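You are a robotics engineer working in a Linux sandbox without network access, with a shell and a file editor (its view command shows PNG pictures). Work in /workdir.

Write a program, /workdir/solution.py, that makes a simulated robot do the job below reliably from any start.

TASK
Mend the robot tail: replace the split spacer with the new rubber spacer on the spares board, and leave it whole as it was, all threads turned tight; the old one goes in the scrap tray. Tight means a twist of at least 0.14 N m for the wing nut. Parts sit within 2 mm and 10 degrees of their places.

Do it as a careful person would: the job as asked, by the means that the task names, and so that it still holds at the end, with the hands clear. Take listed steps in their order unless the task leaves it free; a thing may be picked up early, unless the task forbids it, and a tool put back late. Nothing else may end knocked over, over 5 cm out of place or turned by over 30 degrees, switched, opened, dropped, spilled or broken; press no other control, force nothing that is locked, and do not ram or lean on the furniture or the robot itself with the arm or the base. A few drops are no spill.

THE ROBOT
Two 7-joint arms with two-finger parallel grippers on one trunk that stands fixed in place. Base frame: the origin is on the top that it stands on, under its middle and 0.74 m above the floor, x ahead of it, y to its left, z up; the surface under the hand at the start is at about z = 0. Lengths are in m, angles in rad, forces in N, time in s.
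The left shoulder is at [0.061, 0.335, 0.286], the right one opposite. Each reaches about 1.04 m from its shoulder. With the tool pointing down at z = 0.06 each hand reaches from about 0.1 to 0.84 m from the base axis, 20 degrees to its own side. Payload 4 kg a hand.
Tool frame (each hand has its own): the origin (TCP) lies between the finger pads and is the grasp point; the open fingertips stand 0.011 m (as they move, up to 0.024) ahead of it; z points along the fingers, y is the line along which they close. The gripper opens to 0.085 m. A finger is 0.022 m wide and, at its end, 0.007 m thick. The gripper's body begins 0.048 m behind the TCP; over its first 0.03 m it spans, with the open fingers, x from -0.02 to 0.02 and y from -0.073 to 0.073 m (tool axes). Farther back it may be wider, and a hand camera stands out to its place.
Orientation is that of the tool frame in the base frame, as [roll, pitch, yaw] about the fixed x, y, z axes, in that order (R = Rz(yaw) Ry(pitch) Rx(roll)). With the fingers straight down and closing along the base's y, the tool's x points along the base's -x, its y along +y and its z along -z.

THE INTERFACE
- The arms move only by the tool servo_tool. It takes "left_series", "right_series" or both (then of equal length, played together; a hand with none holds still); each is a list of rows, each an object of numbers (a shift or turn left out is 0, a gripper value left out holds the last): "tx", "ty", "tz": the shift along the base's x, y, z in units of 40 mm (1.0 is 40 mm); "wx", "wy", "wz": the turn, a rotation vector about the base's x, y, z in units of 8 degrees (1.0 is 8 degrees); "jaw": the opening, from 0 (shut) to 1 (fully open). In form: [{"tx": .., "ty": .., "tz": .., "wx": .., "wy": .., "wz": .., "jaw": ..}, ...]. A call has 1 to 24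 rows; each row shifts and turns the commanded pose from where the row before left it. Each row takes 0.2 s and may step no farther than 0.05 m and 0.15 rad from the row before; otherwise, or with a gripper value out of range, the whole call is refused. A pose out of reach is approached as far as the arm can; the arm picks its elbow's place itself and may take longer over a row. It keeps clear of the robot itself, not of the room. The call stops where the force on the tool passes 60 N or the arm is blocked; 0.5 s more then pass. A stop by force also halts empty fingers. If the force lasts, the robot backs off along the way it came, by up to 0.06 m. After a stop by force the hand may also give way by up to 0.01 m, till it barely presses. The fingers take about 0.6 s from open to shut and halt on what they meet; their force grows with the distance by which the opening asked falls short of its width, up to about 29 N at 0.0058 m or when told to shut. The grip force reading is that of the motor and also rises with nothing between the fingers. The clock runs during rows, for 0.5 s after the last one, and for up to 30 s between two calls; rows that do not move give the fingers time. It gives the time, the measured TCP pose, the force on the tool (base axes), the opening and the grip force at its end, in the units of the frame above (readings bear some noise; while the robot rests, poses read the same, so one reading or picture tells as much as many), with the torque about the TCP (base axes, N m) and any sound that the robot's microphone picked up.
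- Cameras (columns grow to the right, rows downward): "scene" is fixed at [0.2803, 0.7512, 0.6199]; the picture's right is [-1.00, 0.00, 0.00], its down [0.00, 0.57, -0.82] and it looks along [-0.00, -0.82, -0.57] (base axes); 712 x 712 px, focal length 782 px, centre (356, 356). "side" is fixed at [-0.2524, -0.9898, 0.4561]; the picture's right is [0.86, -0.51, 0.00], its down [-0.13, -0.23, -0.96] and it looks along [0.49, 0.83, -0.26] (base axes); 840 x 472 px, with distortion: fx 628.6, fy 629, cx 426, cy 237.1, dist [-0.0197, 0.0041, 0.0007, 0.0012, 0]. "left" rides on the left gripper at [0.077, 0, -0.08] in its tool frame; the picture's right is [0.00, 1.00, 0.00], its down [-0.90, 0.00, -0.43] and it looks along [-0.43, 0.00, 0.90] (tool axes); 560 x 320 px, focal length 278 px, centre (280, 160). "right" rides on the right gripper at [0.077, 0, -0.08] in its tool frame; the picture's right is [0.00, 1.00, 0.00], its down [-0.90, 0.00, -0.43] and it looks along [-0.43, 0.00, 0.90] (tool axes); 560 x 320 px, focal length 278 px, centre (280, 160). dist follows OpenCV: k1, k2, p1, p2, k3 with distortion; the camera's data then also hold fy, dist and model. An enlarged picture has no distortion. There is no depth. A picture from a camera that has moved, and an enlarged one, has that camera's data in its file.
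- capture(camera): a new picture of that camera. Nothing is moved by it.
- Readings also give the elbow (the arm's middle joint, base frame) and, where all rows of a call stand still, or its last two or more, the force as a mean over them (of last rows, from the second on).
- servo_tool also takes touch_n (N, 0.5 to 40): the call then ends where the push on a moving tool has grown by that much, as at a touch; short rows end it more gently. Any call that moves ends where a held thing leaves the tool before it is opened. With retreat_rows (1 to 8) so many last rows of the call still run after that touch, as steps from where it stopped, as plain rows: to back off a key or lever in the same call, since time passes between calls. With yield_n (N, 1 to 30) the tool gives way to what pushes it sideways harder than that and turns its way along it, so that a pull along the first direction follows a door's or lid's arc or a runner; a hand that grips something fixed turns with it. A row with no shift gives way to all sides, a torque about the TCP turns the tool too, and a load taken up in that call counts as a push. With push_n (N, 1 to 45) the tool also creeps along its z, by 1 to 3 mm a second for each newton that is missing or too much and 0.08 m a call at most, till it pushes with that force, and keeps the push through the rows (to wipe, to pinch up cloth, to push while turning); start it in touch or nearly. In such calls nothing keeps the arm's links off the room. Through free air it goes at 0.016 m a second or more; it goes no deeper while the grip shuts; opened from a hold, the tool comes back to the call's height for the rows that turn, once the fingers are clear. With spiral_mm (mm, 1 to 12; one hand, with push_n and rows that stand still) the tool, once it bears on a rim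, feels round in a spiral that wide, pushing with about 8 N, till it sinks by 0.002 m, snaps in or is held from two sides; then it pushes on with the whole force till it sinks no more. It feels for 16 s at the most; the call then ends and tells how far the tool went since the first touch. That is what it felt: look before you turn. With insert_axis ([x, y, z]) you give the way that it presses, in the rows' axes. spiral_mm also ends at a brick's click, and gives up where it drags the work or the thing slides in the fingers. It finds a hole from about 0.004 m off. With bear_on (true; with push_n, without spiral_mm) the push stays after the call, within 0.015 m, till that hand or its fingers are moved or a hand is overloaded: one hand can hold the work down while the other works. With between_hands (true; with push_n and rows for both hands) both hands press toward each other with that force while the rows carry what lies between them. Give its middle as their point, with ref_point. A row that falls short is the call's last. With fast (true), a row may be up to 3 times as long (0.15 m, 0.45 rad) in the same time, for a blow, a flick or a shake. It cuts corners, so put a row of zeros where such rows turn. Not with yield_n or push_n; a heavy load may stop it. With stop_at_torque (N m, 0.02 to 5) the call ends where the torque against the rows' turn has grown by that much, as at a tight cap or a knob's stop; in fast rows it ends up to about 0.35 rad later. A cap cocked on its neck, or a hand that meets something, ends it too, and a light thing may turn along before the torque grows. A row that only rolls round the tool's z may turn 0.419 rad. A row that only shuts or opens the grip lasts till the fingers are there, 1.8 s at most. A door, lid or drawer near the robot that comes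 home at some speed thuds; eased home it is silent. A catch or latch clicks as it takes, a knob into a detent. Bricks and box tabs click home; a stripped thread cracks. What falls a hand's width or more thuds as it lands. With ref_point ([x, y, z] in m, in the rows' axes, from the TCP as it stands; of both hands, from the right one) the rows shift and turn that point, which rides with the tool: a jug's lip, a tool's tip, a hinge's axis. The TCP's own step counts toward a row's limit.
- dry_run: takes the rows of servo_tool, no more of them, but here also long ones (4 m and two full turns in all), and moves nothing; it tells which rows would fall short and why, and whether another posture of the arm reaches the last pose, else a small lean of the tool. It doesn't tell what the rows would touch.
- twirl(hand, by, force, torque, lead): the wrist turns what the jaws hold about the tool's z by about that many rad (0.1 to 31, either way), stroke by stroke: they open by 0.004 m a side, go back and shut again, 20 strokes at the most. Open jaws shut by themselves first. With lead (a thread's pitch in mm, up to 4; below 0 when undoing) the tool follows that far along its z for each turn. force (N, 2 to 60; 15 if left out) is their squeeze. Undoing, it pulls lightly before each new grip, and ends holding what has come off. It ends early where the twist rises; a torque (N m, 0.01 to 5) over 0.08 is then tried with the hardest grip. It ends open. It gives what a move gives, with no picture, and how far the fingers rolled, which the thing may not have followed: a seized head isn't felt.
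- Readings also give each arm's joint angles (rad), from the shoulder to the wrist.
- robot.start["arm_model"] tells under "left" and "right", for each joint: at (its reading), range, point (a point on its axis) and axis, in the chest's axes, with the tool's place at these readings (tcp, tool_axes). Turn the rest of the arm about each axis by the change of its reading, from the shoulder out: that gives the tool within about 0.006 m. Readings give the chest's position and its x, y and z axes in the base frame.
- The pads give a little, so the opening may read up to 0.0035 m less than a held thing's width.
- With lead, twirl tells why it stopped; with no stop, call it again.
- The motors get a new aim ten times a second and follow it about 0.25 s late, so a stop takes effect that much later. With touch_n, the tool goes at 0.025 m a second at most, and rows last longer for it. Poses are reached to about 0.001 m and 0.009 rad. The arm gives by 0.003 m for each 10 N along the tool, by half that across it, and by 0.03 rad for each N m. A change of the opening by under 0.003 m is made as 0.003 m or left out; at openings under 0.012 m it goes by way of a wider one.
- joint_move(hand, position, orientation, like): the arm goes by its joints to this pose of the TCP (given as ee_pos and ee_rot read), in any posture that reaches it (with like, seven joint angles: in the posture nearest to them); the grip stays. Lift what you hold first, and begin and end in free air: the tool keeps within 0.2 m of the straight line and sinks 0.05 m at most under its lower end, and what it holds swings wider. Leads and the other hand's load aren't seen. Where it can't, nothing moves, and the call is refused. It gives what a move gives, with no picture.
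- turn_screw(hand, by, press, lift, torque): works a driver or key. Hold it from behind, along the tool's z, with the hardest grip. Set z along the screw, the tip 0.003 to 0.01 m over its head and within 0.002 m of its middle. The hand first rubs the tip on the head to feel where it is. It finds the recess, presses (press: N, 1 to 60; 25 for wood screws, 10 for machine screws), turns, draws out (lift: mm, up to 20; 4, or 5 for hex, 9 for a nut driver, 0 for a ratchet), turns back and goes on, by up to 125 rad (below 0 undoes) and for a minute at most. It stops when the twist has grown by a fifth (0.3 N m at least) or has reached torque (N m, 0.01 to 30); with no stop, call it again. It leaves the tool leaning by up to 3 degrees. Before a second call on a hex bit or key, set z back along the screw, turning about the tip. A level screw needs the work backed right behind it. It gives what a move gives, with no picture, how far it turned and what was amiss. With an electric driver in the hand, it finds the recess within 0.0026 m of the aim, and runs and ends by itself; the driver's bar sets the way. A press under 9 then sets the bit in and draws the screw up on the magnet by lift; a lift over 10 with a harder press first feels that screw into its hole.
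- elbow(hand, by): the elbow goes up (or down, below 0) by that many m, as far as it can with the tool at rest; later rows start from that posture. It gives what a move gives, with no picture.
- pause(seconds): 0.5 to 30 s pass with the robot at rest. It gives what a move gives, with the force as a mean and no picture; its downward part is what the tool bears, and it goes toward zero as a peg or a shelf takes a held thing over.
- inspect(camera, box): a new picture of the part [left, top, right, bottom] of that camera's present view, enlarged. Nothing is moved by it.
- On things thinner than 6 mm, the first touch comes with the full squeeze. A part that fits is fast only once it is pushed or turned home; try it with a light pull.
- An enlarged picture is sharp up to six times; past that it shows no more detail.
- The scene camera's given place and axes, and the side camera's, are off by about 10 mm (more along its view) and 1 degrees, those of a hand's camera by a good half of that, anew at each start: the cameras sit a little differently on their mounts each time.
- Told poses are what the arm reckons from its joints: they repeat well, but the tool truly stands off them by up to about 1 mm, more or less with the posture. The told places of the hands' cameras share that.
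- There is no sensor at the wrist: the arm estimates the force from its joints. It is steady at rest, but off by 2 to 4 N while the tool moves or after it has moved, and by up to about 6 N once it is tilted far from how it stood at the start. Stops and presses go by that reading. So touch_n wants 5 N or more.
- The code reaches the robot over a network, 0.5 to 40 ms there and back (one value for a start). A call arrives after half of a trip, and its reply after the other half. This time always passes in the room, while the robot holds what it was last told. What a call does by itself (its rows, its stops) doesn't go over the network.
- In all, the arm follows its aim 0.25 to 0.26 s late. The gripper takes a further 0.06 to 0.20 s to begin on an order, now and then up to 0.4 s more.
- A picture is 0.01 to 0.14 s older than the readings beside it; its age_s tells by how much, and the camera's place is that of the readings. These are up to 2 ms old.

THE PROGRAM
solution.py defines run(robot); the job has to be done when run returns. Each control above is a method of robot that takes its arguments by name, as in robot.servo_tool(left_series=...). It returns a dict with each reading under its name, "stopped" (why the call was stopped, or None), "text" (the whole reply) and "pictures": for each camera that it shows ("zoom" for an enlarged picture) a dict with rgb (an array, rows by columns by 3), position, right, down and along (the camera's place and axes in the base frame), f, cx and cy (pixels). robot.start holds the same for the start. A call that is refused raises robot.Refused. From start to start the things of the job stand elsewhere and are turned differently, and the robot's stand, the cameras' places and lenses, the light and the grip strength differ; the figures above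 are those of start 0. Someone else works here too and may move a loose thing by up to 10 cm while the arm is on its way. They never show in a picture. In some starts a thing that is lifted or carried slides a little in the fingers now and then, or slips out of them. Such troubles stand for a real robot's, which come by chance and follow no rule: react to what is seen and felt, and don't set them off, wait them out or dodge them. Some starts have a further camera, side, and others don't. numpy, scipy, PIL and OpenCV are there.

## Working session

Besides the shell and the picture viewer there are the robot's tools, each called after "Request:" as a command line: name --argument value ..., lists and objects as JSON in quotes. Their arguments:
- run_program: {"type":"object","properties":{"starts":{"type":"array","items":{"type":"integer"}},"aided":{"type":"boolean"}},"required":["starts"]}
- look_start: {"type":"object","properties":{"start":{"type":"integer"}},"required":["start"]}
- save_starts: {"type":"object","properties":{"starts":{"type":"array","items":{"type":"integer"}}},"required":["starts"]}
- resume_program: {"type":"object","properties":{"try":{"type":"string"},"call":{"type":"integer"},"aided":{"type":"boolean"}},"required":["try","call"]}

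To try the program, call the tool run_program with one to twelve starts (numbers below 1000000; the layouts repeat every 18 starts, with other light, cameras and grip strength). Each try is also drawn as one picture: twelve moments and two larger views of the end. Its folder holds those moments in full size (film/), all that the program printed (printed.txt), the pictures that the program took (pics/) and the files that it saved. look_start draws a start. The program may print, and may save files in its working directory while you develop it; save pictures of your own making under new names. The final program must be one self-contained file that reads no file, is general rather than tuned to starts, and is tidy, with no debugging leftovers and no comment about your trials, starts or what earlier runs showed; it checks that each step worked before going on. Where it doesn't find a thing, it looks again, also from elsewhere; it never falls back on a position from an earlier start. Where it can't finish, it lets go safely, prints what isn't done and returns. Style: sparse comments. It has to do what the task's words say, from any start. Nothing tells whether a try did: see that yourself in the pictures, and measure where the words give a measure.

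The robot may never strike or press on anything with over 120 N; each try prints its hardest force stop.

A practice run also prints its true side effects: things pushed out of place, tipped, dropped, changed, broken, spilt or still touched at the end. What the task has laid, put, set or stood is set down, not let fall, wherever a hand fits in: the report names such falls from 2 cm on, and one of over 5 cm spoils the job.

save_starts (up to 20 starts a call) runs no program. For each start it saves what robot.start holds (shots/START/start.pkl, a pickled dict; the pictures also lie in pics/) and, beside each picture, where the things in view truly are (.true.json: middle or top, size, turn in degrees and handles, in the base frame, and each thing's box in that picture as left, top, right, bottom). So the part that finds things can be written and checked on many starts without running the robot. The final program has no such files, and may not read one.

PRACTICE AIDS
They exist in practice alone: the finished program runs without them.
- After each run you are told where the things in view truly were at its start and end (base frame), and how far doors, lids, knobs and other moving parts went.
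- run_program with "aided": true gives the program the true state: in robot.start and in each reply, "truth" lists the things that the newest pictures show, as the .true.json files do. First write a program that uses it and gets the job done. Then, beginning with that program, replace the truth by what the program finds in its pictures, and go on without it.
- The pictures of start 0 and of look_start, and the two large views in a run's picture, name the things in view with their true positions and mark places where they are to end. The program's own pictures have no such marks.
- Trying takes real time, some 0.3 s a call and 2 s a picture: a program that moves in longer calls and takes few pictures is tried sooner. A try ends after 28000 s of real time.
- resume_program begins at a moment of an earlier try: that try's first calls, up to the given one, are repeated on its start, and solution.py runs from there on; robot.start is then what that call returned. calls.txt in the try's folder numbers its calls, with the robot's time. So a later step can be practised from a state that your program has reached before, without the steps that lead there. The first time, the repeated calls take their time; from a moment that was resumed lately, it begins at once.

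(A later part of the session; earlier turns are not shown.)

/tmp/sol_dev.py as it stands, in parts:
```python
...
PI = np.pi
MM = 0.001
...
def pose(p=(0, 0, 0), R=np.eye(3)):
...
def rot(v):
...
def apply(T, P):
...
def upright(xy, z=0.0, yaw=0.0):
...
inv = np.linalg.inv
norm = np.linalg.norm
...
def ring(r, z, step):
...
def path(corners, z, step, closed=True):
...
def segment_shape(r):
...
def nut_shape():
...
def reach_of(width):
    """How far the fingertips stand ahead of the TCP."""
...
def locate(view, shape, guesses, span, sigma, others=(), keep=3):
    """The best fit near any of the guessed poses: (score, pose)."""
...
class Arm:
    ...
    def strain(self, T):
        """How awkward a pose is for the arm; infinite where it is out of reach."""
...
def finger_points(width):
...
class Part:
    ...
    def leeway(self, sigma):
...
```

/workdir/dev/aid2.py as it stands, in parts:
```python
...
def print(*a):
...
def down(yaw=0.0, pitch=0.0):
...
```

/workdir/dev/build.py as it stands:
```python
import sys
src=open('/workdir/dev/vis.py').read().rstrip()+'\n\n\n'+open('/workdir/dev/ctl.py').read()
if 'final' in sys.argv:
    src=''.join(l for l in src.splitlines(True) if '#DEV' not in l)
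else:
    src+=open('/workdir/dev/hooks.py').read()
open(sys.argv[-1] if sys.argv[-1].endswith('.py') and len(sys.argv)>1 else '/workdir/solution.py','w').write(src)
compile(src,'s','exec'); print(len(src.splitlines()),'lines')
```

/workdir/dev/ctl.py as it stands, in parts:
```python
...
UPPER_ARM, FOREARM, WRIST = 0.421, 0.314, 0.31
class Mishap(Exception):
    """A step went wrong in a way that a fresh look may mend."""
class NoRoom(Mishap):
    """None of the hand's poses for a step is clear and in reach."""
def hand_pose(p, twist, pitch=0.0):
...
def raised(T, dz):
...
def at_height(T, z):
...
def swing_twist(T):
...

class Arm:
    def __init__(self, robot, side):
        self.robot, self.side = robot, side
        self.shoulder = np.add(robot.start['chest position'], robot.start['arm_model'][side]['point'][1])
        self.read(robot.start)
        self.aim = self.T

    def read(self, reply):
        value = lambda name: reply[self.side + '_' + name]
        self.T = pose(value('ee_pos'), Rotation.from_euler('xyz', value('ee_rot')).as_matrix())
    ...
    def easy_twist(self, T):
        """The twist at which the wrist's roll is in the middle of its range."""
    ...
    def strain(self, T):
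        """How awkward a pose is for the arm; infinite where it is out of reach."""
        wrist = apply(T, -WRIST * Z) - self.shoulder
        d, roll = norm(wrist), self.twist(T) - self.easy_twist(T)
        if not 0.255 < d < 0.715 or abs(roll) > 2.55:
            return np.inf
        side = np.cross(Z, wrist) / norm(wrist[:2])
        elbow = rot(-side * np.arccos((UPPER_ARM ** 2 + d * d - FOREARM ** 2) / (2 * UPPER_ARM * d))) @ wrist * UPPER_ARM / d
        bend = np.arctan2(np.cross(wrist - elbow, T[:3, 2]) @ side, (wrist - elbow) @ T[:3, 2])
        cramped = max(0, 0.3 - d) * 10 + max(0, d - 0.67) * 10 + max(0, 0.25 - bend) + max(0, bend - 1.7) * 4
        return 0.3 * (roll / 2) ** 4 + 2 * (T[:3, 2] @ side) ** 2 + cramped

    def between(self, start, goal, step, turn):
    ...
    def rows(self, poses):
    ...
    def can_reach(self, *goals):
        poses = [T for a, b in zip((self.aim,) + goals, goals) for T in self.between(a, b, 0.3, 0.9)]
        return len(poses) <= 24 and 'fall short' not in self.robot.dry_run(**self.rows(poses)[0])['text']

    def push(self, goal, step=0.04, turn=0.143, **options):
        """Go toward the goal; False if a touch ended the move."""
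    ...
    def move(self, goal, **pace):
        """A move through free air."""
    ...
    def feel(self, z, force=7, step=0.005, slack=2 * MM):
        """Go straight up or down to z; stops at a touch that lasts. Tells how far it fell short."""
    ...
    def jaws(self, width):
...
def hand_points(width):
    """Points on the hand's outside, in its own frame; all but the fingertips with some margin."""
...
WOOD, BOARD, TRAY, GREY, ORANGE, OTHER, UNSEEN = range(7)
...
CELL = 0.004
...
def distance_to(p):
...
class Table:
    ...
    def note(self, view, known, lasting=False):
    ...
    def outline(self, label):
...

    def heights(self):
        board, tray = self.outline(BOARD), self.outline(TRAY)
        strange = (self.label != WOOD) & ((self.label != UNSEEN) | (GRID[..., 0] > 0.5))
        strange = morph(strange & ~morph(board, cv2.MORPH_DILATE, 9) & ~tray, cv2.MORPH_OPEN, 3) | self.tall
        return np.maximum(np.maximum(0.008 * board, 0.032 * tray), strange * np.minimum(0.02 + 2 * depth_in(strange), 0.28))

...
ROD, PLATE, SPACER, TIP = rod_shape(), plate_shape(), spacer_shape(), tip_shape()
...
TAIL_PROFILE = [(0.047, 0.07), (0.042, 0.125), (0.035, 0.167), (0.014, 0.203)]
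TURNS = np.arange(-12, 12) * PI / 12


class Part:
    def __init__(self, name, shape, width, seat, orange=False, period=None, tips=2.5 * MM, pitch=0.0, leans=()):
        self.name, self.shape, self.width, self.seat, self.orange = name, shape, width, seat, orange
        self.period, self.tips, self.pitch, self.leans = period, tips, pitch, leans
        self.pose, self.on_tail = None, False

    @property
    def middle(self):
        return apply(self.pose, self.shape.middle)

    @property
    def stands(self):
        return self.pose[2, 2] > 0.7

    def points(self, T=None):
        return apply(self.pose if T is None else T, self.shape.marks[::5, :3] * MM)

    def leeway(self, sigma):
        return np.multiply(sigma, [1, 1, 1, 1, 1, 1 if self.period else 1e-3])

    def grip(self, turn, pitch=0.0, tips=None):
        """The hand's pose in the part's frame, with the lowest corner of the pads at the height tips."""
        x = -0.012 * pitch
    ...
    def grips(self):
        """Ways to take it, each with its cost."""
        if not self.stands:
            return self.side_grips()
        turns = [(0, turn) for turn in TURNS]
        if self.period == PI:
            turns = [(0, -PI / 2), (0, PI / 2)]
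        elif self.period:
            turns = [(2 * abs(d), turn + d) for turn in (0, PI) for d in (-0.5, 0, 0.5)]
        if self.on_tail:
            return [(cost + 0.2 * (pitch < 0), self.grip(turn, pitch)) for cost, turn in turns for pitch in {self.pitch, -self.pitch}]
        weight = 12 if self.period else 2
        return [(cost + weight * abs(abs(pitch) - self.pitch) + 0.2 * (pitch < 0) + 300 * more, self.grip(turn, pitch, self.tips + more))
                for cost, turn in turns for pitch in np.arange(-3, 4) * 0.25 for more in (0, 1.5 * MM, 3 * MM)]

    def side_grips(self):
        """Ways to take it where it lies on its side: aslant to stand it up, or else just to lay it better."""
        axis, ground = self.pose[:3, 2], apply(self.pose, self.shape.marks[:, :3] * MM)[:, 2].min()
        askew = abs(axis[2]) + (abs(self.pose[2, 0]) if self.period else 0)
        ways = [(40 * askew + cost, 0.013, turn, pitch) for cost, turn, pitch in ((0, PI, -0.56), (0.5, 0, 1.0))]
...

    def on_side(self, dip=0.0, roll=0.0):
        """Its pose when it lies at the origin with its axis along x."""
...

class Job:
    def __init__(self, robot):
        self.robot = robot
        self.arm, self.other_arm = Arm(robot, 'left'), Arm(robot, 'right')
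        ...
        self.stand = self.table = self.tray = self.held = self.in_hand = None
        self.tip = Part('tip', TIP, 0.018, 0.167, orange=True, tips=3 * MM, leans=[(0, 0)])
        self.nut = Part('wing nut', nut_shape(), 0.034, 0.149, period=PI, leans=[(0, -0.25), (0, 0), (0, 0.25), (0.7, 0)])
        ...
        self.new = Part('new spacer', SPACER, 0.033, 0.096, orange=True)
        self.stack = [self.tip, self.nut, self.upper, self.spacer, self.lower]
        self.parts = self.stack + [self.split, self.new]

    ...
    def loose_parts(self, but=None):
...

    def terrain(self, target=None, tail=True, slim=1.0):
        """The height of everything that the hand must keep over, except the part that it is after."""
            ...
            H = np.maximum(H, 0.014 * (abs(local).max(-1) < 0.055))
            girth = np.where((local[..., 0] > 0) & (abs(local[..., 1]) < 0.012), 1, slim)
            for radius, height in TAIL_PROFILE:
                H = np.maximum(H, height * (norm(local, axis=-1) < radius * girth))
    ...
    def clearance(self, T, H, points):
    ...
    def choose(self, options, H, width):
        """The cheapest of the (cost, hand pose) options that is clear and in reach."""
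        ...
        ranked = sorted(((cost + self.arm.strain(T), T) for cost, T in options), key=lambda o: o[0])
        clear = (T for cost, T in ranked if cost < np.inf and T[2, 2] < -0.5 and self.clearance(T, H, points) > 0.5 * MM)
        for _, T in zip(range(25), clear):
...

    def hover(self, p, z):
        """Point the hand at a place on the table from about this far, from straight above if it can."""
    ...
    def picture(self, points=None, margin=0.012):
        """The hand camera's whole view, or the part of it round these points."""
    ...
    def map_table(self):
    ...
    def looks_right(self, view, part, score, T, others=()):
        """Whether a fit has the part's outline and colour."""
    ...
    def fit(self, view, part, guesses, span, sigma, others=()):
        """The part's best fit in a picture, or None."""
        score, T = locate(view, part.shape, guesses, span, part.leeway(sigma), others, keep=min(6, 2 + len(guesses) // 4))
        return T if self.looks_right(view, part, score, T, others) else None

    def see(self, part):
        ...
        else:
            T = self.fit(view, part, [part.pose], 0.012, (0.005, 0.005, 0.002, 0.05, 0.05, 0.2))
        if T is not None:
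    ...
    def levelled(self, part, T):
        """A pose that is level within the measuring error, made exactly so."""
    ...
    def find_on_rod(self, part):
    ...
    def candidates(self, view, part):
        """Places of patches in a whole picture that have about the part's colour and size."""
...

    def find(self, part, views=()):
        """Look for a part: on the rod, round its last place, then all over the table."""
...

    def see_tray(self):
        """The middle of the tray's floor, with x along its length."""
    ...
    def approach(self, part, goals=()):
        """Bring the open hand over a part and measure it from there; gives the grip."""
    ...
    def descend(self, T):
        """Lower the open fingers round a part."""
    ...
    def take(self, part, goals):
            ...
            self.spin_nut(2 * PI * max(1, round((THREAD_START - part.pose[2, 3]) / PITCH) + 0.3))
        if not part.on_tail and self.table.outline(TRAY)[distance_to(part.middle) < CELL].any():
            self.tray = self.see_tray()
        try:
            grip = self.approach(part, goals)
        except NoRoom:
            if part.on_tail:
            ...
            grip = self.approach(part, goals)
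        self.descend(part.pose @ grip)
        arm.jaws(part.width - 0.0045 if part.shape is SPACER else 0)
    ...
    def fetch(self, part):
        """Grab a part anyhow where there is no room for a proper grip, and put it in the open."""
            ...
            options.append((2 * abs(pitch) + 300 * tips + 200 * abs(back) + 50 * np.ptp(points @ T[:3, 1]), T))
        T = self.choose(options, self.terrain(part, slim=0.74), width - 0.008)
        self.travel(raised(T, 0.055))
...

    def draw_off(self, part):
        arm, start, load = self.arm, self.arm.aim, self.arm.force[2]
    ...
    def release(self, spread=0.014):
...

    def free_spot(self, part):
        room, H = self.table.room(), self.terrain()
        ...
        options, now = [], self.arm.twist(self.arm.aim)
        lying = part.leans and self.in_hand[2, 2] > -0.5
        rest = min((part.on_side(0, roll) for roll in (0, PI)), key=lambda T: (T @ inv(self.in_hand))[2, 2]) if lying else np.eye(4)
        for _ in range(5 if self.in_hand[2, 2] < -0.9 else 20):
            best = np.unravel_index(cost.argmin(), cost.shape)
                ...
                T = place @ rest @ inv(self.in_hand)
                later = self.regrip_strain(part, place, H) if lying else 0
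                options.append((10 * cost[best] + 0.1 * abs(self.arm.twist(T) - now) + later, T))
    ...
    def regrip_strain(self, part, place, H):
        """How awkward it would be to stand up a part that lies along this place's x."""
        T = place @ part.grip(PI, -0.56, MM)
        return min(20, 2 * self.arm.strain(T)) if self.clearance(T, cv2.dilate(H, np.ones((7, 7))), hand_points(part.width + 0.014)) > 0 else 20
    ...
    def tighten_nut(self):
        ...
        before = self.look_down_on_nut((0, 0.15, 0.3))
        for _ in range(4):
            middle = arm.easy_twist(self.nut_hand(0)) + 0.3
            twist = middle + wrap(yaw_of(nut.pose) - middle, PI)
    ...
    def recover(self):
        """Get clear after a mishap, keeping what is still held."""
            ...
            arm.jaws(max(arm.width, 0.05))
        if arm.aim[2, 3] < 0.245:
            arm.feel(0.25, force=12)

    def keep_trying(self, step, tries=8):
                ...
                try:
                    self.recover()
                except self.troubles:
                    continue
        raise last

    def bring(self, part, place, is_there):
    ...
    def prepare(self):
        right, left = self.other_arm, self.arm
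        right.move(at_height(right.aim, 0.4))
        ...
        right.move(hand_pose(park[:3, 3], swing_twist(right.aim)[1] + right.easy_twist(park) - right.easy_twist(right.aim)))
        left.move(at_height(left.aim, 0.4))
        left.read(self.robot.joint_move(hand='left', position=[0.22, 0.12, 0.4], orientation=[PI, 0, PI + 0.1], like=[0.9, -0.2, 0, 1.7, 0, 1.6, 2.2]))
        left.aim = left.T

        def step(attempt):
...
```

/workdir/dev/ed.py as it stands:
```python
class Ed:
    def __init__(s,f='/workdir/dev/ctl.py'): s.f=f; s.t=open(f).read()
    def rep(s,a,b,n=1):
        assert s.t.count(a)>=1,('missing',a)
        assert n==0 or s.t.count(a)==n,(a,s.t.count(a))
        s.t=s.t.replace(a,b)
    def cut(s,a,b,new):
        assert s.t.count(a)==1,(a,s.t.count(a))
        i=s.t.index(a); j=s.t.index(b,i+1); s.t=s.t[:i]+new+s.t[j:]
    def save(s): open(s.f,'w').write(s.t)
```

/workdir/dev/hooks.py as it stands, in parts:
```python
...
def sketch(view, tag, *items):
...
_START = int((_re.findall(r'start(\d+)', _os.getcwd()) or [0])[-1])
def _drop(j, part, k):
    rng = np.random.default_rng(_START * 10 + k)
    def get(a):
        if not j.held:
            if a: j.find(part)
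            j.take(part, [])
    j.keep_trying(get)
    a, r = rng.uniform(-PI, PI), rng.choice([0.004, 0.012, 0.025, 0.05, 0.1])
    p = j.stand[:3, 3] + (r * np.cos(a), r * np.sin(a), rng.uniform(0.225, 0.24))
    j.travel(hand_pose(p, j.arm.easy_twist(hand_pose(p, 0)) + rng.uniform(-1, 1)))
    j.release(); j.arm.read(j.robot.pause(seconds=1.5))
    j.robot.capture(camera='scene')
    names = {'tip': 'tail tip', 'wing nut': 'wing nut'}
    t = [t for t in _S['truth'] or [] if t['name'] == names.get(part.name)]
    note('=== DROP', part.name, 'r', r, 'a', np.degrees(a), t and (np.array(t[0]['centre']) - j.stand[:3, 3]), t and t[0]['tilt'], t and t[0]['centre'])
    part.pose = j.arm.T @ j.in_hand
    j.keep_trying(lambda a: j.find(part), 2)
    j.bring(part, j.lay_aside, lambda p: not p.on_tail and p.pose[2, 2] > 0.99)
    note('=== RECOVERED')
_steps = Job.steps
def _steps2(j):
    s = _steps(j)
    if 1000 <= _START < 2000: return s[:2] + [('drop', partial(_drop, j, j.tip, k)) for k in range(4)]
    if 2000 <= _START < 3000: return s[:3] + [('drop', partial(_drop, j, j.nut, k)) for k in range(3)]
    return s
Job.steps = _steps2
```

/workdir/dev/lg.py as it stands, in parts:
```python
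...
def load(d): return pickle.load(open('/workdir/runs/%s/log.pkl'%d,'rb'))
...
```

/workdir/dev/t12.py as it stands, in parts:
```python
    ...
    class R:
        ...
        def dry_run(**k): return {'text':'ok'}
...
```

View /tmp/m.png

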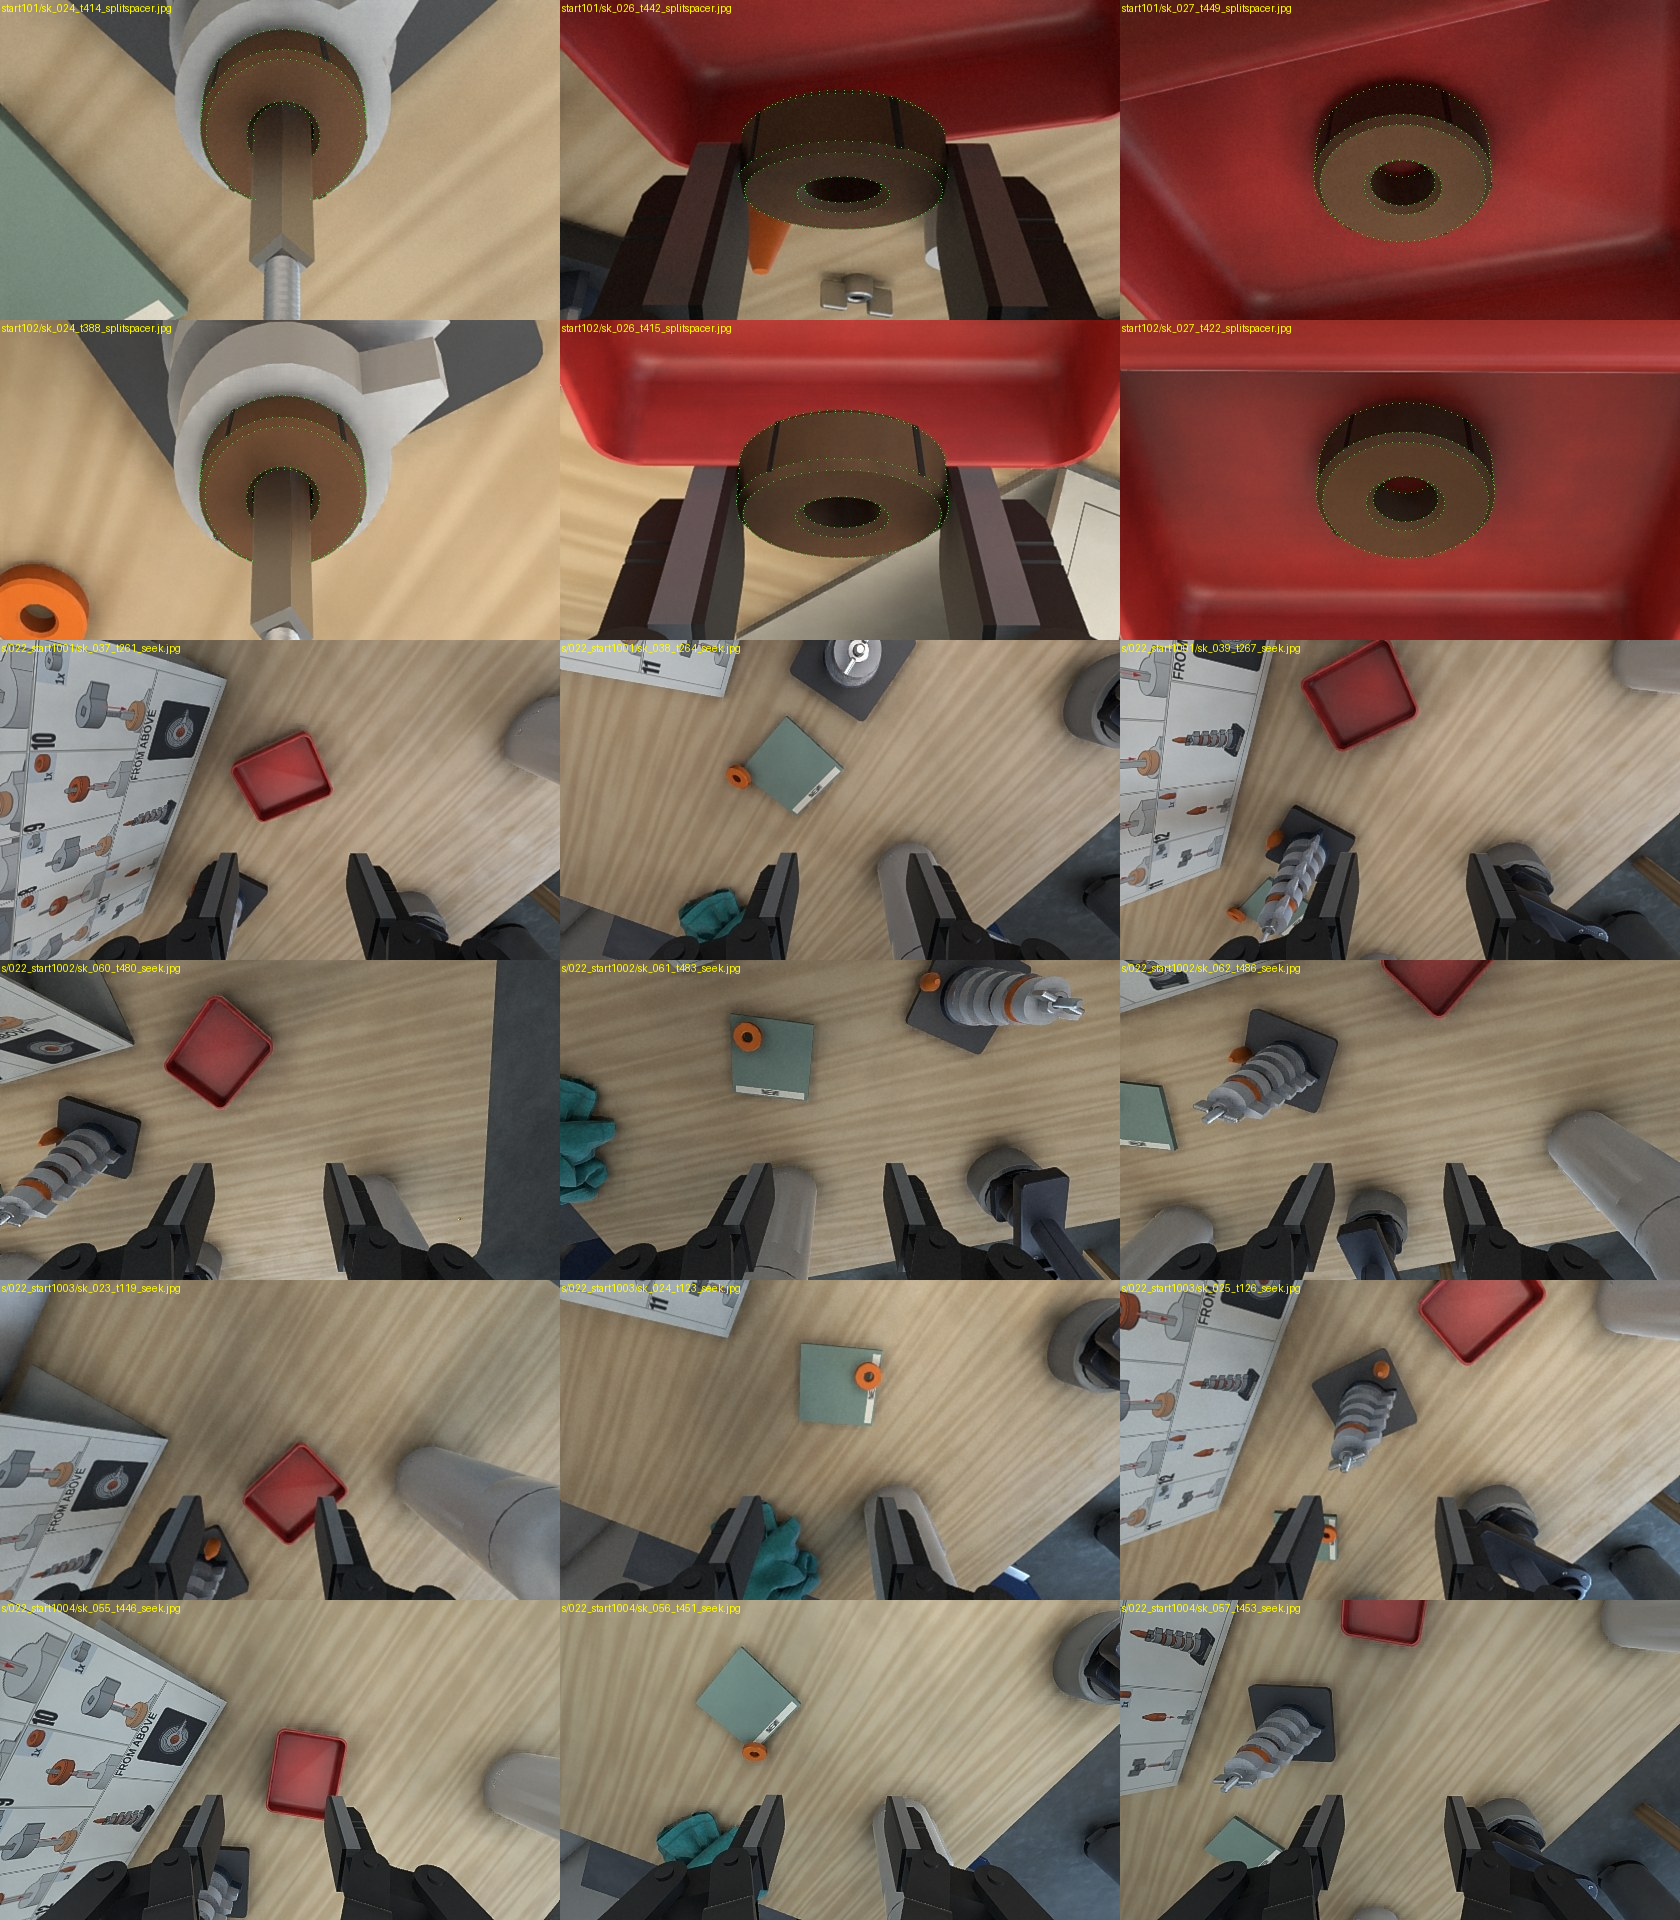

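```bash
cd /workdir && cp dev/ctl.py dev/ctl_022.py && cat > /tmp/e1.py <<'E'
import sys; sys.path.insert(0,'/workdir/dev')
from ed import Ed
e=Ed()
e.rep('''class Arm:
    def __init__''','''def level(T):
    """The hand's pose with the fingers set straight down."""
    return hand_pose(T[:3, 3], swing_twist(T)[1])


class Arm:
    def __init__''')
e.rep('''        return 0.3 * (roll / 2) ** 4 + 2 * (T[:3, 2] @ side) ** 2 + cramped
''','''        from_other_arm = norm(wrist[:2] + (0, 2 * self.shoulder[1]))
        return 0.3 * (roll / 2) ** 4 + 2 * (T[:3, 2] @ side) ** 2 + cramped + max(0, 0.19 - from_other_arm) * 40
''')
e.rep('''        poses = [T for a, b in zip((self.aim,) + goals, goals) for T in self.between(a, b, 0.3, 0.9)]
        return len(poses) <= 24 and 'fall short' not in self.robot.dry_run(**self.rows(poses)[0])['text']
''','''        legs = [self.between(a, b, 0.3, 0.9) for a, b in zip((self.aim,) + goals, goals)]
        poses = [T for leg in legs for T in leg[:-2] + leg[-1:]]
        return len(poses) <= 24 and 'fall short' not in self.robot.dry_run(**self.rows(poses)[0])['text']
''')
# ---- parts
e.rep('''period=None, tips=2.5 * MM, pitch=0.0, leans=()):
        self.name, self.shape, self.width, self.seat, self.orange = name, shape, width, seat, orange
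        self.period, self.tips, self.pitch, self.leans = period, tips, pitch, leans
''','''period=None, tips=2.5 * MM, pitch=0.0, leans=(), slack=0.55):
        """period: its symmetry; tips, pitch: how it is gripped; leans: how it may lie; slack: from what tilt it rights itself."""
        self.name, self.shape, self.width, self.seat, self.orange = name, shape, width, seat, orange
        self.period, self.tips, self.pitch, self.leans, self.slack = period, tips, pitch, leans, slack
        self.disc = shape is SPACER or period == 2 * PI
''')
e.rep('''    def points(self, T=None):
''','''    @property
    def heading(self):
        return np.arctan2(self.pose[1, 2], self.pose[0, 2])

    def bottom(self, T):
        return apply(T, self.shape.marks[:, :3] * MM)[:, 2].min()

    def points(self, T=None):
''')
e.rep('''            return self.side_grips()
''','''            return [] if self.disc else self.side_grips()
''')
e.cut('''        axis, ground = self.pose[:3, 2], apply''','''class Job:''','''        dip = -self.pose[2, 2]
        askew = 0 if self.period else 40 * abs(dip)
        ways = [(askew, 0.013 - 0.009 * dip, PI, LEAN[0]), (askew + 0.5, 0.013 - 0.009 * dip, 0, 1.0 + 0.25 * max(dip, 0))]
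        ways += [(9 + 3 * abs(pitch), 0.009, turn, pitch) for turn in (0, PI) for pitch in np.arange(-3, 4) * 0.25]
        frame = lambda along: inv(self.pose) @ upright(apply(self.pose, Z * along), self.bottom(self.pose), self.heading)
        return [(cost + 300 * tips, frame(along) @ self.grip(turn, pitch, tips)) for cost, along, turn, pitch in ways for tips in (MM, 2 * MM)]

    def at_origin(self, R):
        """Its pose when it touches the ground at the origin, turned by R."""
        T = pose(R=R) @ pose(-self.shape.middle)
        return raised(T, -self.bottom(T))

    def rests(self, xy):
        """Ways in which it may lie near xy."""
        yaws = np.arange(0, self.period, PI / 12) if self.period else [0.0]
        poses = [upright(xy, z, yaw) for z in (0, 0.008, 0.014) for yaw in yaws]
        for tilt, roll in self.leans:
            T = self.at_origin(rot(Y * tilt) @ rot(Z * (PI / 2 + roll)))
            poses += [upright(xy, z, yaw) @ T for z in (0, 0.011)[:1 + (tilt > 1.5)] for yaw in TURNS[::1 + (tilt < 1.5)]]
        return poses


''')
e.rep('''TURNS = np.arange(-12, 12) * PI / 12
''','''TURNS = np.arange(-12, 12) * PI / 12
LEAN = (-0.56, 1.15)
''')
e.cut('''        self.tip = Part(''','''        self.stack = ''','''        segment = [(PI / 2, -0.5)] + [(0.43, roll) for roll in TURNS[::3]]
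        spacer = [(0.43, 0), (0.9, 0), (PI / 2, 0)]
        nut = [(PI / 2, -0.25), (PI / 2, 0), (PI / 2, 0.25), (2.22, 0)]
        self.tip = Part('tip', TIP, 0.018, 0.167, orange=True, tips=3 * MM, leans=[(PI / 2, 0)], slack=0.15)
        self.nut = Part('wing nut', nut_shape(), 0.034, 0.149, period=PI, leans=nut, slack=0.6)
        self.upper = Part('top segment', segment_shape(16), 0.032, 0.131, period=2 * PI, tips=3.5 * MM, leans=segment)
        self.spacer = Part('top spacer', SPACER, 0.033, 0.121, orange=True, tips=2 * MM, leans=spacer)
        self.lower = Part('second segment', segment_shape(19), 0.038, 0.105, period=2 * PI, tips=5.5 * MM, leans=segment)
        self.split = Part('split spacer', SPACER, 0.033, 0.096, tips=1.5 * MM, pitch=0.5, leans=spacer)
        self.new = Part('new spacer', SPACER, 0.033, 0.096, orange=True, leans=spacer)
''')
# ---- terrain and routes
e.rep("def terrain(self, target=None, tail=True, slim=1.0):","def terrain(self, target=None, tail=True):")
e.rep('''            girth = np.where((local[..., 0] > 0) & (abs(local[..., 1]) < 0.012), 1, slim)
''','''            girth = np.where((local[..., 0] > 0) & (abs(local[..., 1]) < 0.012), 1, 0.74 if target else 1)
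''')
e.cut('''        clear = (T for cost, T in ranked''','''    def hover(''','''        clear = (T for cost, T in ranked if cost < np.inf and T[2, 2] < -0.38 and self.clearance(T, H, points) > 0.5 * MM)
        for _, T in zip(range(25), clear):
            if any(self.arm.can_reach(*route) for route in self.routes(T)):
                return T
        raise NoRoom('no clear pose is in reach')

    def routes(self, goal):
        """Ways up, across and down to a pose: the direct one, then one on which the hand goes upright."""
        arm, H = self.arm, self.terrain()
        points = hand_points(arm.width)
        if self.held:
            points = np.vstack([points, self.held.points(self.in_hand)])

        def across(start, end):
            way = arm.between(at_height(start, 0), at_height(end, 0), 0.008, 0.1)
            high = max([0.012 - self.clearance(T, H, points) for T in way] + [start[2, 3], end[2, 3]])
            while high < 0.26 and min(norm(apply(raised(T, high), -WRIST * Z) - arm.shoulder) for T in way) < 0.26:
                high += 0.02
            return [at_height(start, high), at_height(end, high)]

        yield across(arm.aim, goal) + [goal]
        if max(arm.aim[2, 2], goal[2, 2]) > -0.99:
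            leave, arrive = across(arm.aim, level(arm.aim)), across(level(goal), goal)
            yield leave + across(leave[1], arrive[0]) + arrive + [goal]

    def travel(self, goal):
        """Go to a pose in free air."""
        arm, routes = self.arm, list(self.routes(goal))
        for T in next((route for route in routes if len(routes) > 1 and arm.can_reach(*route)), routes[0]):
            if not np.allclose(T, arm.aim, atol=0.002):
                arm.move(T, step=0.04 if abs(T[2, 3] - arm.aim[2, 3]) < 0.003 and not self.held else 0.025)

    def rise(self, z):
        """Go up to this height, with the hand upright."""
        if self.arm.aim[2, 3] < 0.24:
            self.travel(at_height(level(self.arm.aim), 0.25))
        self.arm.move(at_height(level(self.arm.aim), z))

    def take_posture(self):
        """Bring the arm, high over the table, into the posture from which it reaches best."""
        self.rise(0.4)
        self.arm.read(self.robot.joint_move(hand='left', position=[0.22, 0.12, 0.4], orientation=[PI, 0, PI + 0.1], like=[0.9, -0.2, 0, 1.7, 0, 1.6, 2.2]))
        self.arm.aim = self.arm.T

''')
e.rep('''        left.move(at_height(left.aim, 0.4))
        left.read(self.robot.joint_move(hand='left', position=[0.22, 0.12, 0.4], orientation=[PI, 0, PI + 0.1], like=[0.9, -0.2, 0, 1.7, 0, 1.6, 2.2]))
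        left.aim = left.T
''','''        self.take_posture()
''')
e.rep("right, left = self.other_arm, self.arm","right = self.other_arm")
# ---- fits
e.rep('''        return T if self.looks_right(view, part, score, T, others) else None
''','''        if T[2, 2] < 0.3:
            T = self.grounded(view, part, T)
        return T if self.looks_right(view, part, score, T, others) else None

    def grounded(self, view, part, T):
        """A lying part's pose, shifted along the line of sight till the part rests on the table, board, tray or plate."""
        middle = apply(T, part.shape.middle)
        on_plate = abs(apply(inv(self.stand), middle))[:2].max() < 0.052
        floors = [height for label, height in ((BOARD, 0.008), (TRAY, 0.004)) if self.table.covers(label, middle)]
        gap = part.bottom(T) - max(floors + [0.014 * on_plate])
        return pose((view.eye - middle) * -gap / (view.eye - middle)[2]) @ T if abs(gap) < 0.012 else T
''')
e.rep('''    def heights(self):
''','''    def covers(self, label, p):
        return self.outline(label)[distance_to(p) < CELL].any()

    def heights(self):
''')
e.rep("self.table.outline(TRAY)[distance_to(part.middle) < CELL].any():","self.table.covers(TRAY, part.middle):")
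e.rep("T = self.fit(view, part, [part.pose], 0.012, (0.005, 0.005, 0.002, 0.05, 0.05, 0.2))","T = self.fit(view, part, [part.pose], 0.012, (0.005, 0.005, 0.002, 0.05, 0.05, 0.2), [(PLATE, self.stand)])")
e.cut('''    def find(self, part, views=()):''','''    def see_tray(''','''    def likely_places(self, part, views):
        """Where a part may be, as one look after another suggests; last of all, round the foot of the tail."""
        tail, last = self.stand[:3, 3], [] if part.pose is None else [part.middle]
        lookouts = last + [tail + d for d in ((0, 0.12, 0), (0, -0.12, 0), (0.1, 0.25, 0), (0.05, -0.28, 0))] + [(0.25, 0.2, 0), (0.25, -0.1, 0)]
        nearness = lambda p: sum(norm(p - q) for q in last)
        for view in list(views) + lookouts:
            if not isinstance(view, View):
                try:
                    self.hover(view, 0.28)
                except NoRoom:
                    continue
                view = self.map_table()
            note('candidates', np.array(self.candidates(view, part))); sketch(view, 'seek')  #DEV
            yield from sorted(self.candidates(view, part), key=nearness)
        yield from sorted(tail + ring(0.055, 0.015, 1)[:, :3], key=nearness)

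    def find(self, part, views=()):
        """Look for a part: on the rod, round its last place, then all over the table."""
        if part.pose is not None and norm(part.middle[:2] - self.stand[:2, 3]) < 0.03 and self.find_on_rod(part):
            return
        part.on_tail, tried = False, []
        for p in self.likely_places(part, views):
            if sum(norm(p - q) < 0.02 for q in tried) > 1 or norm(p[:2] - self.arm.shoulder[:2]) > 0.75:
                continue
            tried.append(p)
            try:
                self.hover(p, 0.12)
            except NoRoom:
                continue
            view = self.picture(p + np.array([-X, X, -Y, Y]) * 0.025, 0.015)
            T = self.fit(view, part, part.rests(p), 0.02, (0.005, 0.005, 0.003, 0.1, 0.1, 0.2), [(PLATE, self.stand)])
            if T is not None and all(norm(apply(T, part.shape.middle) - other.middle) > 0.008 for other in self.loose_parts(part)):
                part.pose = self.levelled(part, T)
                return
        raise Mishap('the %s is not to be found' % part.name)

''')
e.rep("yield from sorted(tail + ring(0.055, 0.015, 1)[:, :3], key=nearness)","yield from sorted(tail + ring(0.055, 0.015, 1)[:, :3], key=nearness)")
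# ---- taking
e.cut('''        try:
            grip = self.approach(part, goals)''','''        self.descend(part.pose @ grip)''','''        for cramped in (False, True):
            try:
                if part.disc and not part.stands:
                    self.topple(part)
                grip = self.approach(part, goals)
                break
            except NoRoom:
                if cramped or part.on_tail:
                    raise
                self.fetch(part)
''')
e.rep("T = self.choose(options, self.terrain(part, slim=0.74), width - 0.008)","T = self.choose(options, self.terrain(part), width - 0.008)")
e.rep('''    def draw_off(self, part):''','''    def topple(self, part):
        """Push over a disc that stands on its rim."""
        arm, H = self.arm, self.terrain(part)
        frames = [upright(part.middle, part.middle[2] + 0.006, part.heading + turn) for turn in (0, PI)]
        frames = [F for F in frames if not H[distance_to(apply(F, 0.025 * X)) < 0.025].any()]
        T = self.choose([(0, F @ hand_pose((-0.023, 0, reach_of(0)), turn)) for F in frames for turn in (-PI / 2, PI / 2)], H, 0)
        self.travel(raised(T, 0.04))
        arm.jaws(0)
        self.descend(T)
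        arm.push(pose(1.1 * (part.middle - T[:3, 3]) * (1, 1, 0)) @ T, step=0.005, touch_n=8)
        arm.move(raised(arm.aim, 0.05), step=0.02)
        arm.jaws(0.05)
        self.find(part)

    def draw_off(self, part):''')
e.rep('''        lying = part.leans and self.in_hand[2, 2] > -0.5
        rest = min((part.on_side(0, roll) for roll in (0, PI)), key=lambda T: (T @ inv(self.in_hand))[2, 2]) if lying else np.eye(4)
''','''        rest = self.resting(part)
''')
e.rep("later = self.regrip_strain(part, place, H) if lying else 0","later = self.regrip_strain(part, place, H) if rest[2, 2] < 0.7 else 0")
e.rep('''    def free_spot(self, part):''','''    def resting(self, part):
        """How to set the held part down: upright, as nearly so as the hand can lean, or else as it lay."""
        pitch = np.arctan2(self.in_hand[0, 2], -self.in_hand[2, 2])
        lean = np.clip(pitch, *LEAN)
        if abs(pitch - lean) > part.slack:
            return part.at_origin(rot(-Z * part.heading) @ part.pose[:3, :3])
        return np.eye(4) if pitch == lean else part.at_origin((hand_pose((0, 0, 0), 0, lean) @ self.in_hand)[:3, :3])

    def free_spot(self, part):''')
e.rep("T = place @ part.grip(PI, -0.56, MM)","T = place @ part.grip(PI, LEAN[0], MM)")
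e.rep('''        if arm.aim[2, 3] < 0.245:
            arm.feel(0.25, force=12)
''','''        if arm.aim[2, 3] < 0.24:
            arm.feel(0.25 if norm(arm.aim[:2, 3] - self.stand[:2, 3]) < 0.04 else arm.aim[2, 3] + 0.05, force=12)
            arm.aim = arm.T
''')
e.rep('''                    self.recover()
''','''                    self.recover()
                    if attempt % 2 and isinstance(mishap, NoRoom):
                        self.take_posture()
''')
e.rep("            for _ in range(4):\n                if self.in_hand[2, 2]","            for _ in range(5):\n                if self.in_hand[2, 2]")
e.save()
h=Ed('/workdir/dev/hooks.py')
h.cut('def _drop(','Job.steps = _steps2','''def _drop(j, part, k):
    rng = np.random.default_rng(_START * 10 + k)
    a, r = rng.uniform(-PI, PI), rng.choice([0.004, 0.012, 0.025, 0.035, 0.05])
    p = j.stand[:3, 3] + (r * np.cos(a), r * np.sin(a), rng.uniform(0.225, 0.24))
    pitch = 0
    if k % 2 and part is not j.tip:
        p, pitch = j.stand[:3, 3] + (-0.03, 0.1, 0.1), 1.2
    def get(att):
        if not j.held:
            if att: j.find(part)
            j.take(part, [])
        if pitch:
            G = j.choose([(0, hand_pose(p + d, t, pitch * 0.98)) for t in TURNS for d in (0, np.array([0, -0.2, 0]))], j.terrain() + 0.03, 0.04)
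            j.travel(G)
        else:
            j.travel(hand_pose(p, j.arm.easy_twist(hand_pose(p, 0)) + rng.uniform(-1, 1)))
    j.keep_trying(get)
    j.release(); j.arm.read(j.robot.pause(seconds=2.5))
    j.robot.capture(camera='scene')
    names = {'tip': 'tail tip', 'wing nut': 'wing nut'}
    t = [t for t in _S['truth'] or [] if t['name'] == names.get(part.name, 'tail segment' if part.period else 'rubber spacer') and t['centre'][2] < 0.035 + 0.2 * (not part.disc)]
    note('=== DROP', part.name, 'r', r, 'pitch', pitch, [(np.round(np.array(u['centre']) - j.stand[:3, 3], 3).tolist(), u['tilt']) for u in t])
    part.pose = j.arm.T @ j.in_hand
    j.keep_trying(lambda a: j.find(part), 2)
    j.bring(part, j.lay_aside, lambda p: not p.on_tail and p.pose[2, 2] > 0.99)
    note('=== RECOVERED')
_steps = Job.steps
def _steps2(j):
    s = _steps(j)
    if 1000 <= _START < 2000: return s[:2] + [('drop', partial(_drop, j, j.tip, k)) for k in range(5)]
    if 2000 <= _START < 3000: return s[:3] + [('drop', partial(_drop, j, j.nut, k)) for k in range(4)]
    if 3000 <= _START < 4000: return s[:4] + [('drop', partial(_drop, j, j.upper, k)) for k in range(5)]
    if 4000 <= _START < 5000: return s[:1] + [('drop', partial(_drop, j, j.new, k)) for k in range(8)]
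    return s
''')
h.save()
E
python3 /tmp/e1.py && python3 dev/build.py && cat dev/t12.py
```

```text
1636 lines
from lg import *
rng=np.random.default_rng(0)
for d in sorted(glob.glob('/workdir/runs/010_*')):
    r=int(d.split('start')[1])
    log=pickle.load(open(d+'/log.pkl','rb'))
    class R:
        start=pickle.load(open('/workdir/shots/%d/start.pkl'%r,'rb'))
        Refused=KeyError
        @staticmethod
        def dry_run(**k): return {'text':'ok'}
    j=Job(R)
    V=[View(l['pic'],l['p'],CAMERA,l['w']) for l in log[:2]]
    j.table=Table(V); j.stand=j.rough_stand(V)
    for v in V: j.table.note(v,j.known_things(v),True)
    j.new.pose=upright(j.candidates(V[0],j.new)[0],0.008)
    j.arm.aim=hand_pose(j.stand[:3,3]+0.25*Z,j.arm.easy_twist(hand_pose(j.stand[:3,3],0)))
    j.arm.width=0.03
    for p in (j.tip,):
        p.pose=upright((0,0)); p.on_tail=True; j.held=p; j.in_hand=inv(p.grips()[1][1]); p.on_tail=False
        p.pose=j.free_spot(p); j.held=None
    res=[]; t0=time.time()
    for k in range(8):
        p=(j.nut,j.tip)[k//4]
        if k==4: j.nut.pose=None
        while True:
            a=rng.uniform(-PI,PI); rad=rng.uniform(0.07,0.16); xy=j.stand[:2,3]+rad*np.array([np.cos(a),np.sin(a)])
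            if j.table.room()[distance_to(xy)<CELL].max()>0.01 or rad<0.08: break
        p.pose=upright(xy,0,rng.uniform(-PI,PI))@p.on_side(*p.leans[rng.integers(len(p.leans))])
        s='%s r%.0f a%.0f:'%(p.name[0],rad*1000,np.degrees(a))
        try:
            for n in range(4):
                try: T=j.choose([(c,p.pose@G) for c,G in p.grips()],j.terrain(p),p.width)
                except NoRoom:
                    j.travel=lambda T: 1/0
                    try: j.fetch(p)
                    except ZeroDivisionError: s+=' fetch'; break
                s+=' g%.0f'%np.degrees(np.arccos(-T[2,2]*.99999))
                j.held=p; j.in_hand=inv(T)@p.pose
                p.pose=j.free_spot(p); H=p.pose@inv(j.in_hand); j.held=None
                s+=' p%.0f(%.1f)'%(np.degrees(np.arccos(-H[2,2]*.99999)),j.arm.strain(H))
                if p.stands: break
            else:
                s+=' LOOP'; print(p.middle.round(3),p.pose[:3,2].round(2))
                for c,G in p.grips()[:6]:
                    T=p.pose@G; print('   ',round(c,2),round(j.arm.strain(T),2),round(j.clearance(T,j.terrain(p),hand_points(p.width+.014)),4),round(j.clearance(T,j.terrain(p),hand_points(p.width)),4))
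                print('  rs',j.regrip_strain(p,upright(p.middle,0,np.arctan2(p.pose[1,2],p.pose[0,2])),j.terrain(p)))
        except Mishap as e: s+=' FAIL'; j.held=None
        res.append(s)
    print(r,np.round(j.stand[:2,3],2),round(time.time()-t0),' | '.join(res))
```

```bash
cd /workdir && python3 - <<'E'
import sys; sys.path.insert(0,'/workdir/dev')
from ed import Ed
e=Ed()
e.rep("arm.feel(0.25 if norm(arm.aim[:2, 3] - self.stand[:2, 3]) < 0.04 else arm.aim[2, 3] + 0.05, force=12)","arm.feel(0.25 if arm.aim[2, 3] > 0.1 else arm.aim[2, 3] + 0.05, force=12)")
e.save()
t=Ed('/workdir/dev/t12.py')
t.rep("p.on_side(*p.leans[rng.integers(len(p.leans))])","(lambda a,b: p.at_origin(rot(Y*a)@rot(Z*(PI/2+b))))(*p.leans[[-1,-1,-1,1,0,0,0,0][k]])")
t.rep("s+=' p%.0f(%.1f)'%(np.degrees(np.arccos(-H[2,2]*.99999)),j.arm.strain(H))","s+=' p%.0f(%.1f)t%.0f d%.0f'%(np.degrees(np.arccos(-H[2,2]*.99999)),j.arm.strain(H),np.degrees(np.arccos(p.pose[2,2]*.99999)),-1000*min(0,apply(H,finger_points(p.width))[:,2].min()))")
t.rep("s='%s r%.0f a%.0f:'%(p.name[0],rad*1000,np.degrees(a))","s='%s r%.0f:'%(p.name[0],rad*1000)")
t.save()
E
python3 dev/build.py && cd dev && OMP_NUM_THREADS=1 python3 t12.py 2>&1 | cut -c1-420
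```

```text
1636 lines
11 [0.29 0.12] 1 w r71: fetch | w r125: g66 p32(0.0)t29 d2 | w r70: FAIL | w r136: g32 p58(1.3)t0 d2 | t r119: fetch | t r73: FAIL | t r128: fetch | t r132: g57 p32(0.0)t1 d0
2 [ 0.18 -0.03] 3 w r105: g0 p0(0.0)t127 d0 g32 p66(1.6)t29 d6 | w r117: fetch | w r99: g0 p0(0.2)t127 d0 g32 p66(1.6)t29 d6 | w r105: g0 p0(0.0)t90 d0 g32 p58(1.4)t0 d2 | t r126: g32 p58(1.5)t0 d2 | t r149: g57 p32(0.1)t1 d0 | t r142: fetch | t r78: g14 p14(0.3)t90 d0 g32 p58(1.5)t0 d2
4 [ 0.21 -0.08] 3 w r130: fetch | w r107: g14 p14(0.1)t127 d0 g32 p66(1.4)t29 d6 | w r154: g0 p0(0.1)t127 d0 g32 p66(1.4)t29 d6 | w r153: g14 p14(0.2)t90 d0 g32 p58(1.3)t0 d2 | t r158: g32 p58(1.3)t0 d2 | t r113: fetch | t r153: g0 p0(0.1)t90 d0 g32 p58(1.3)t0 d2 | t r110: FAIL
8 [ 0.21 -0.13] 3 w r73: fetch | w r154: fetch | w r76: fetch | w r150: g14 p14(0.0)t90 d0 g32 p58(1.3)t0 d2 | t r96: g0 p0(0.3)t90 d0 g32 p58(1.2)t0 d2 | t r143: g32 p58(1.2)t0 d2 | t r107: g0 p0(0.3)t90 d0 g32 p58(1.2)t0 d2 | t r156: g32 p58(1.2)t0 d2
9 [ 0.41 -0.01] 2 w r144: g0 p0(0.0)t127 d0 g32 p66(1.4)t29 d6 | w r71: FAIL | w r129: g0 p0(0.0)t127 d0 g32 p66(1.4)t29 d6 | w r155: g14 p66(1.4)t10 d3 | t r75: fetch | t r140: g32 p58(1.3)t0 d2 | t r148: g57 p32(0.0)t1 d0 | t r98: g32 p58(1.3)t0 d2
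```

```bash
cd /workdir && cat > dev/t14.py <<'E'
from lg import *
class R:
    start=pickle.load(open('/workdir/shots/0/start.pkl','rb')); Refused=KeyError
j=Job(R); np.set_printoptions(precision=1,suppress=True,linewidth=160)
for d in sorted(glob.glob('/workdir/runs/02[02]_*')):
    L=pickle.load(open(d+'/log.pkl','rb'))
    for l in [l for l in L if l['tag']=='new spacer'][:1]:
        v=view(l); T0=l['items'][0]; t0=time.time()
        sc,T=locate(v,SPACER,j.new.rests(T0[:3,3]+[0.005,-0.004,0]),0.02,j.new.leeway((0.005,0.005,0.003,0.1,0.1,0.2)),[(PLATE,l['stand'])],6)
        t=min((t for t in l['truth'] if t['name']=='rubber spacer'),key=lambda t:norm(T0[:3,3]-t['centre']))
        print(d[-10:],round(sc,2),(apply(T,SPACER.middle)-t['centre'])*1000,round(np.degrees(np.arccos(T[2,2]))),t['tilt'],round(time.time()-t0,2))
E
cd dev && OMP_NUM_THREADS=1 python3 t14.py
```

```text
020_start1 0.77 [ 0.8 -0.2  0.4] 0 0 0.6
20_start10 0.57 [-0.2 -1.1 -0.6] 25 30 0.58
20_start11 0.79 [0.4 0.4 0.2] 23 23 0.58
20_start13 0.72 [-0.5  0.2  0.4] 1 0 0.58
20_start14 0.79 [0.3 0.1 1.1] 28 28 0.61
20_start16 0.78 [-0.2 -0.6  0.8] 0 0 0.59
020_start5 0.79 [ 0.6 -0.5  0.3] 0 0 0.61
020_start8 0.78 [-0.1 -0.3 -0.1] 0 0 0.58
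_start1001 0.83 [-0.7 -0.1 -0.2] 23 23 0.6
_start1002 0.79 [ 0.4 -0.1  0.3] 0 0 0.59
_start1003 0.76 [ 0.3 -0.4  0. ] 0 0 0.6
_start1004 0.81 [-0.2 -0.3  0.6] 28 28 0.59
2_start101 0.8 [0.4 0.3 1. ] 23 23 0.59
2_start102 0.78 [ 1.1 -0.1  0.8] 0 0 0.6
2_start103 0.74 [0.4 0.1 1.2] 1 0 0.63
2_start104 0.79 [ 0.  -0.5  1.6] 28 28 0.76
_start2001 0.83 [ 1.5 -0.5 -0. ] 20 20 0.73
_start2002 0.72 [-0.1 -1.  -0.6] 1 0 0.73
_start2003 0.76 [ 0.3 -0.7  0.3] 0 0 0.83
_start2004 0.76 [0.1 0.3 0.1] 0 0 0.69
```

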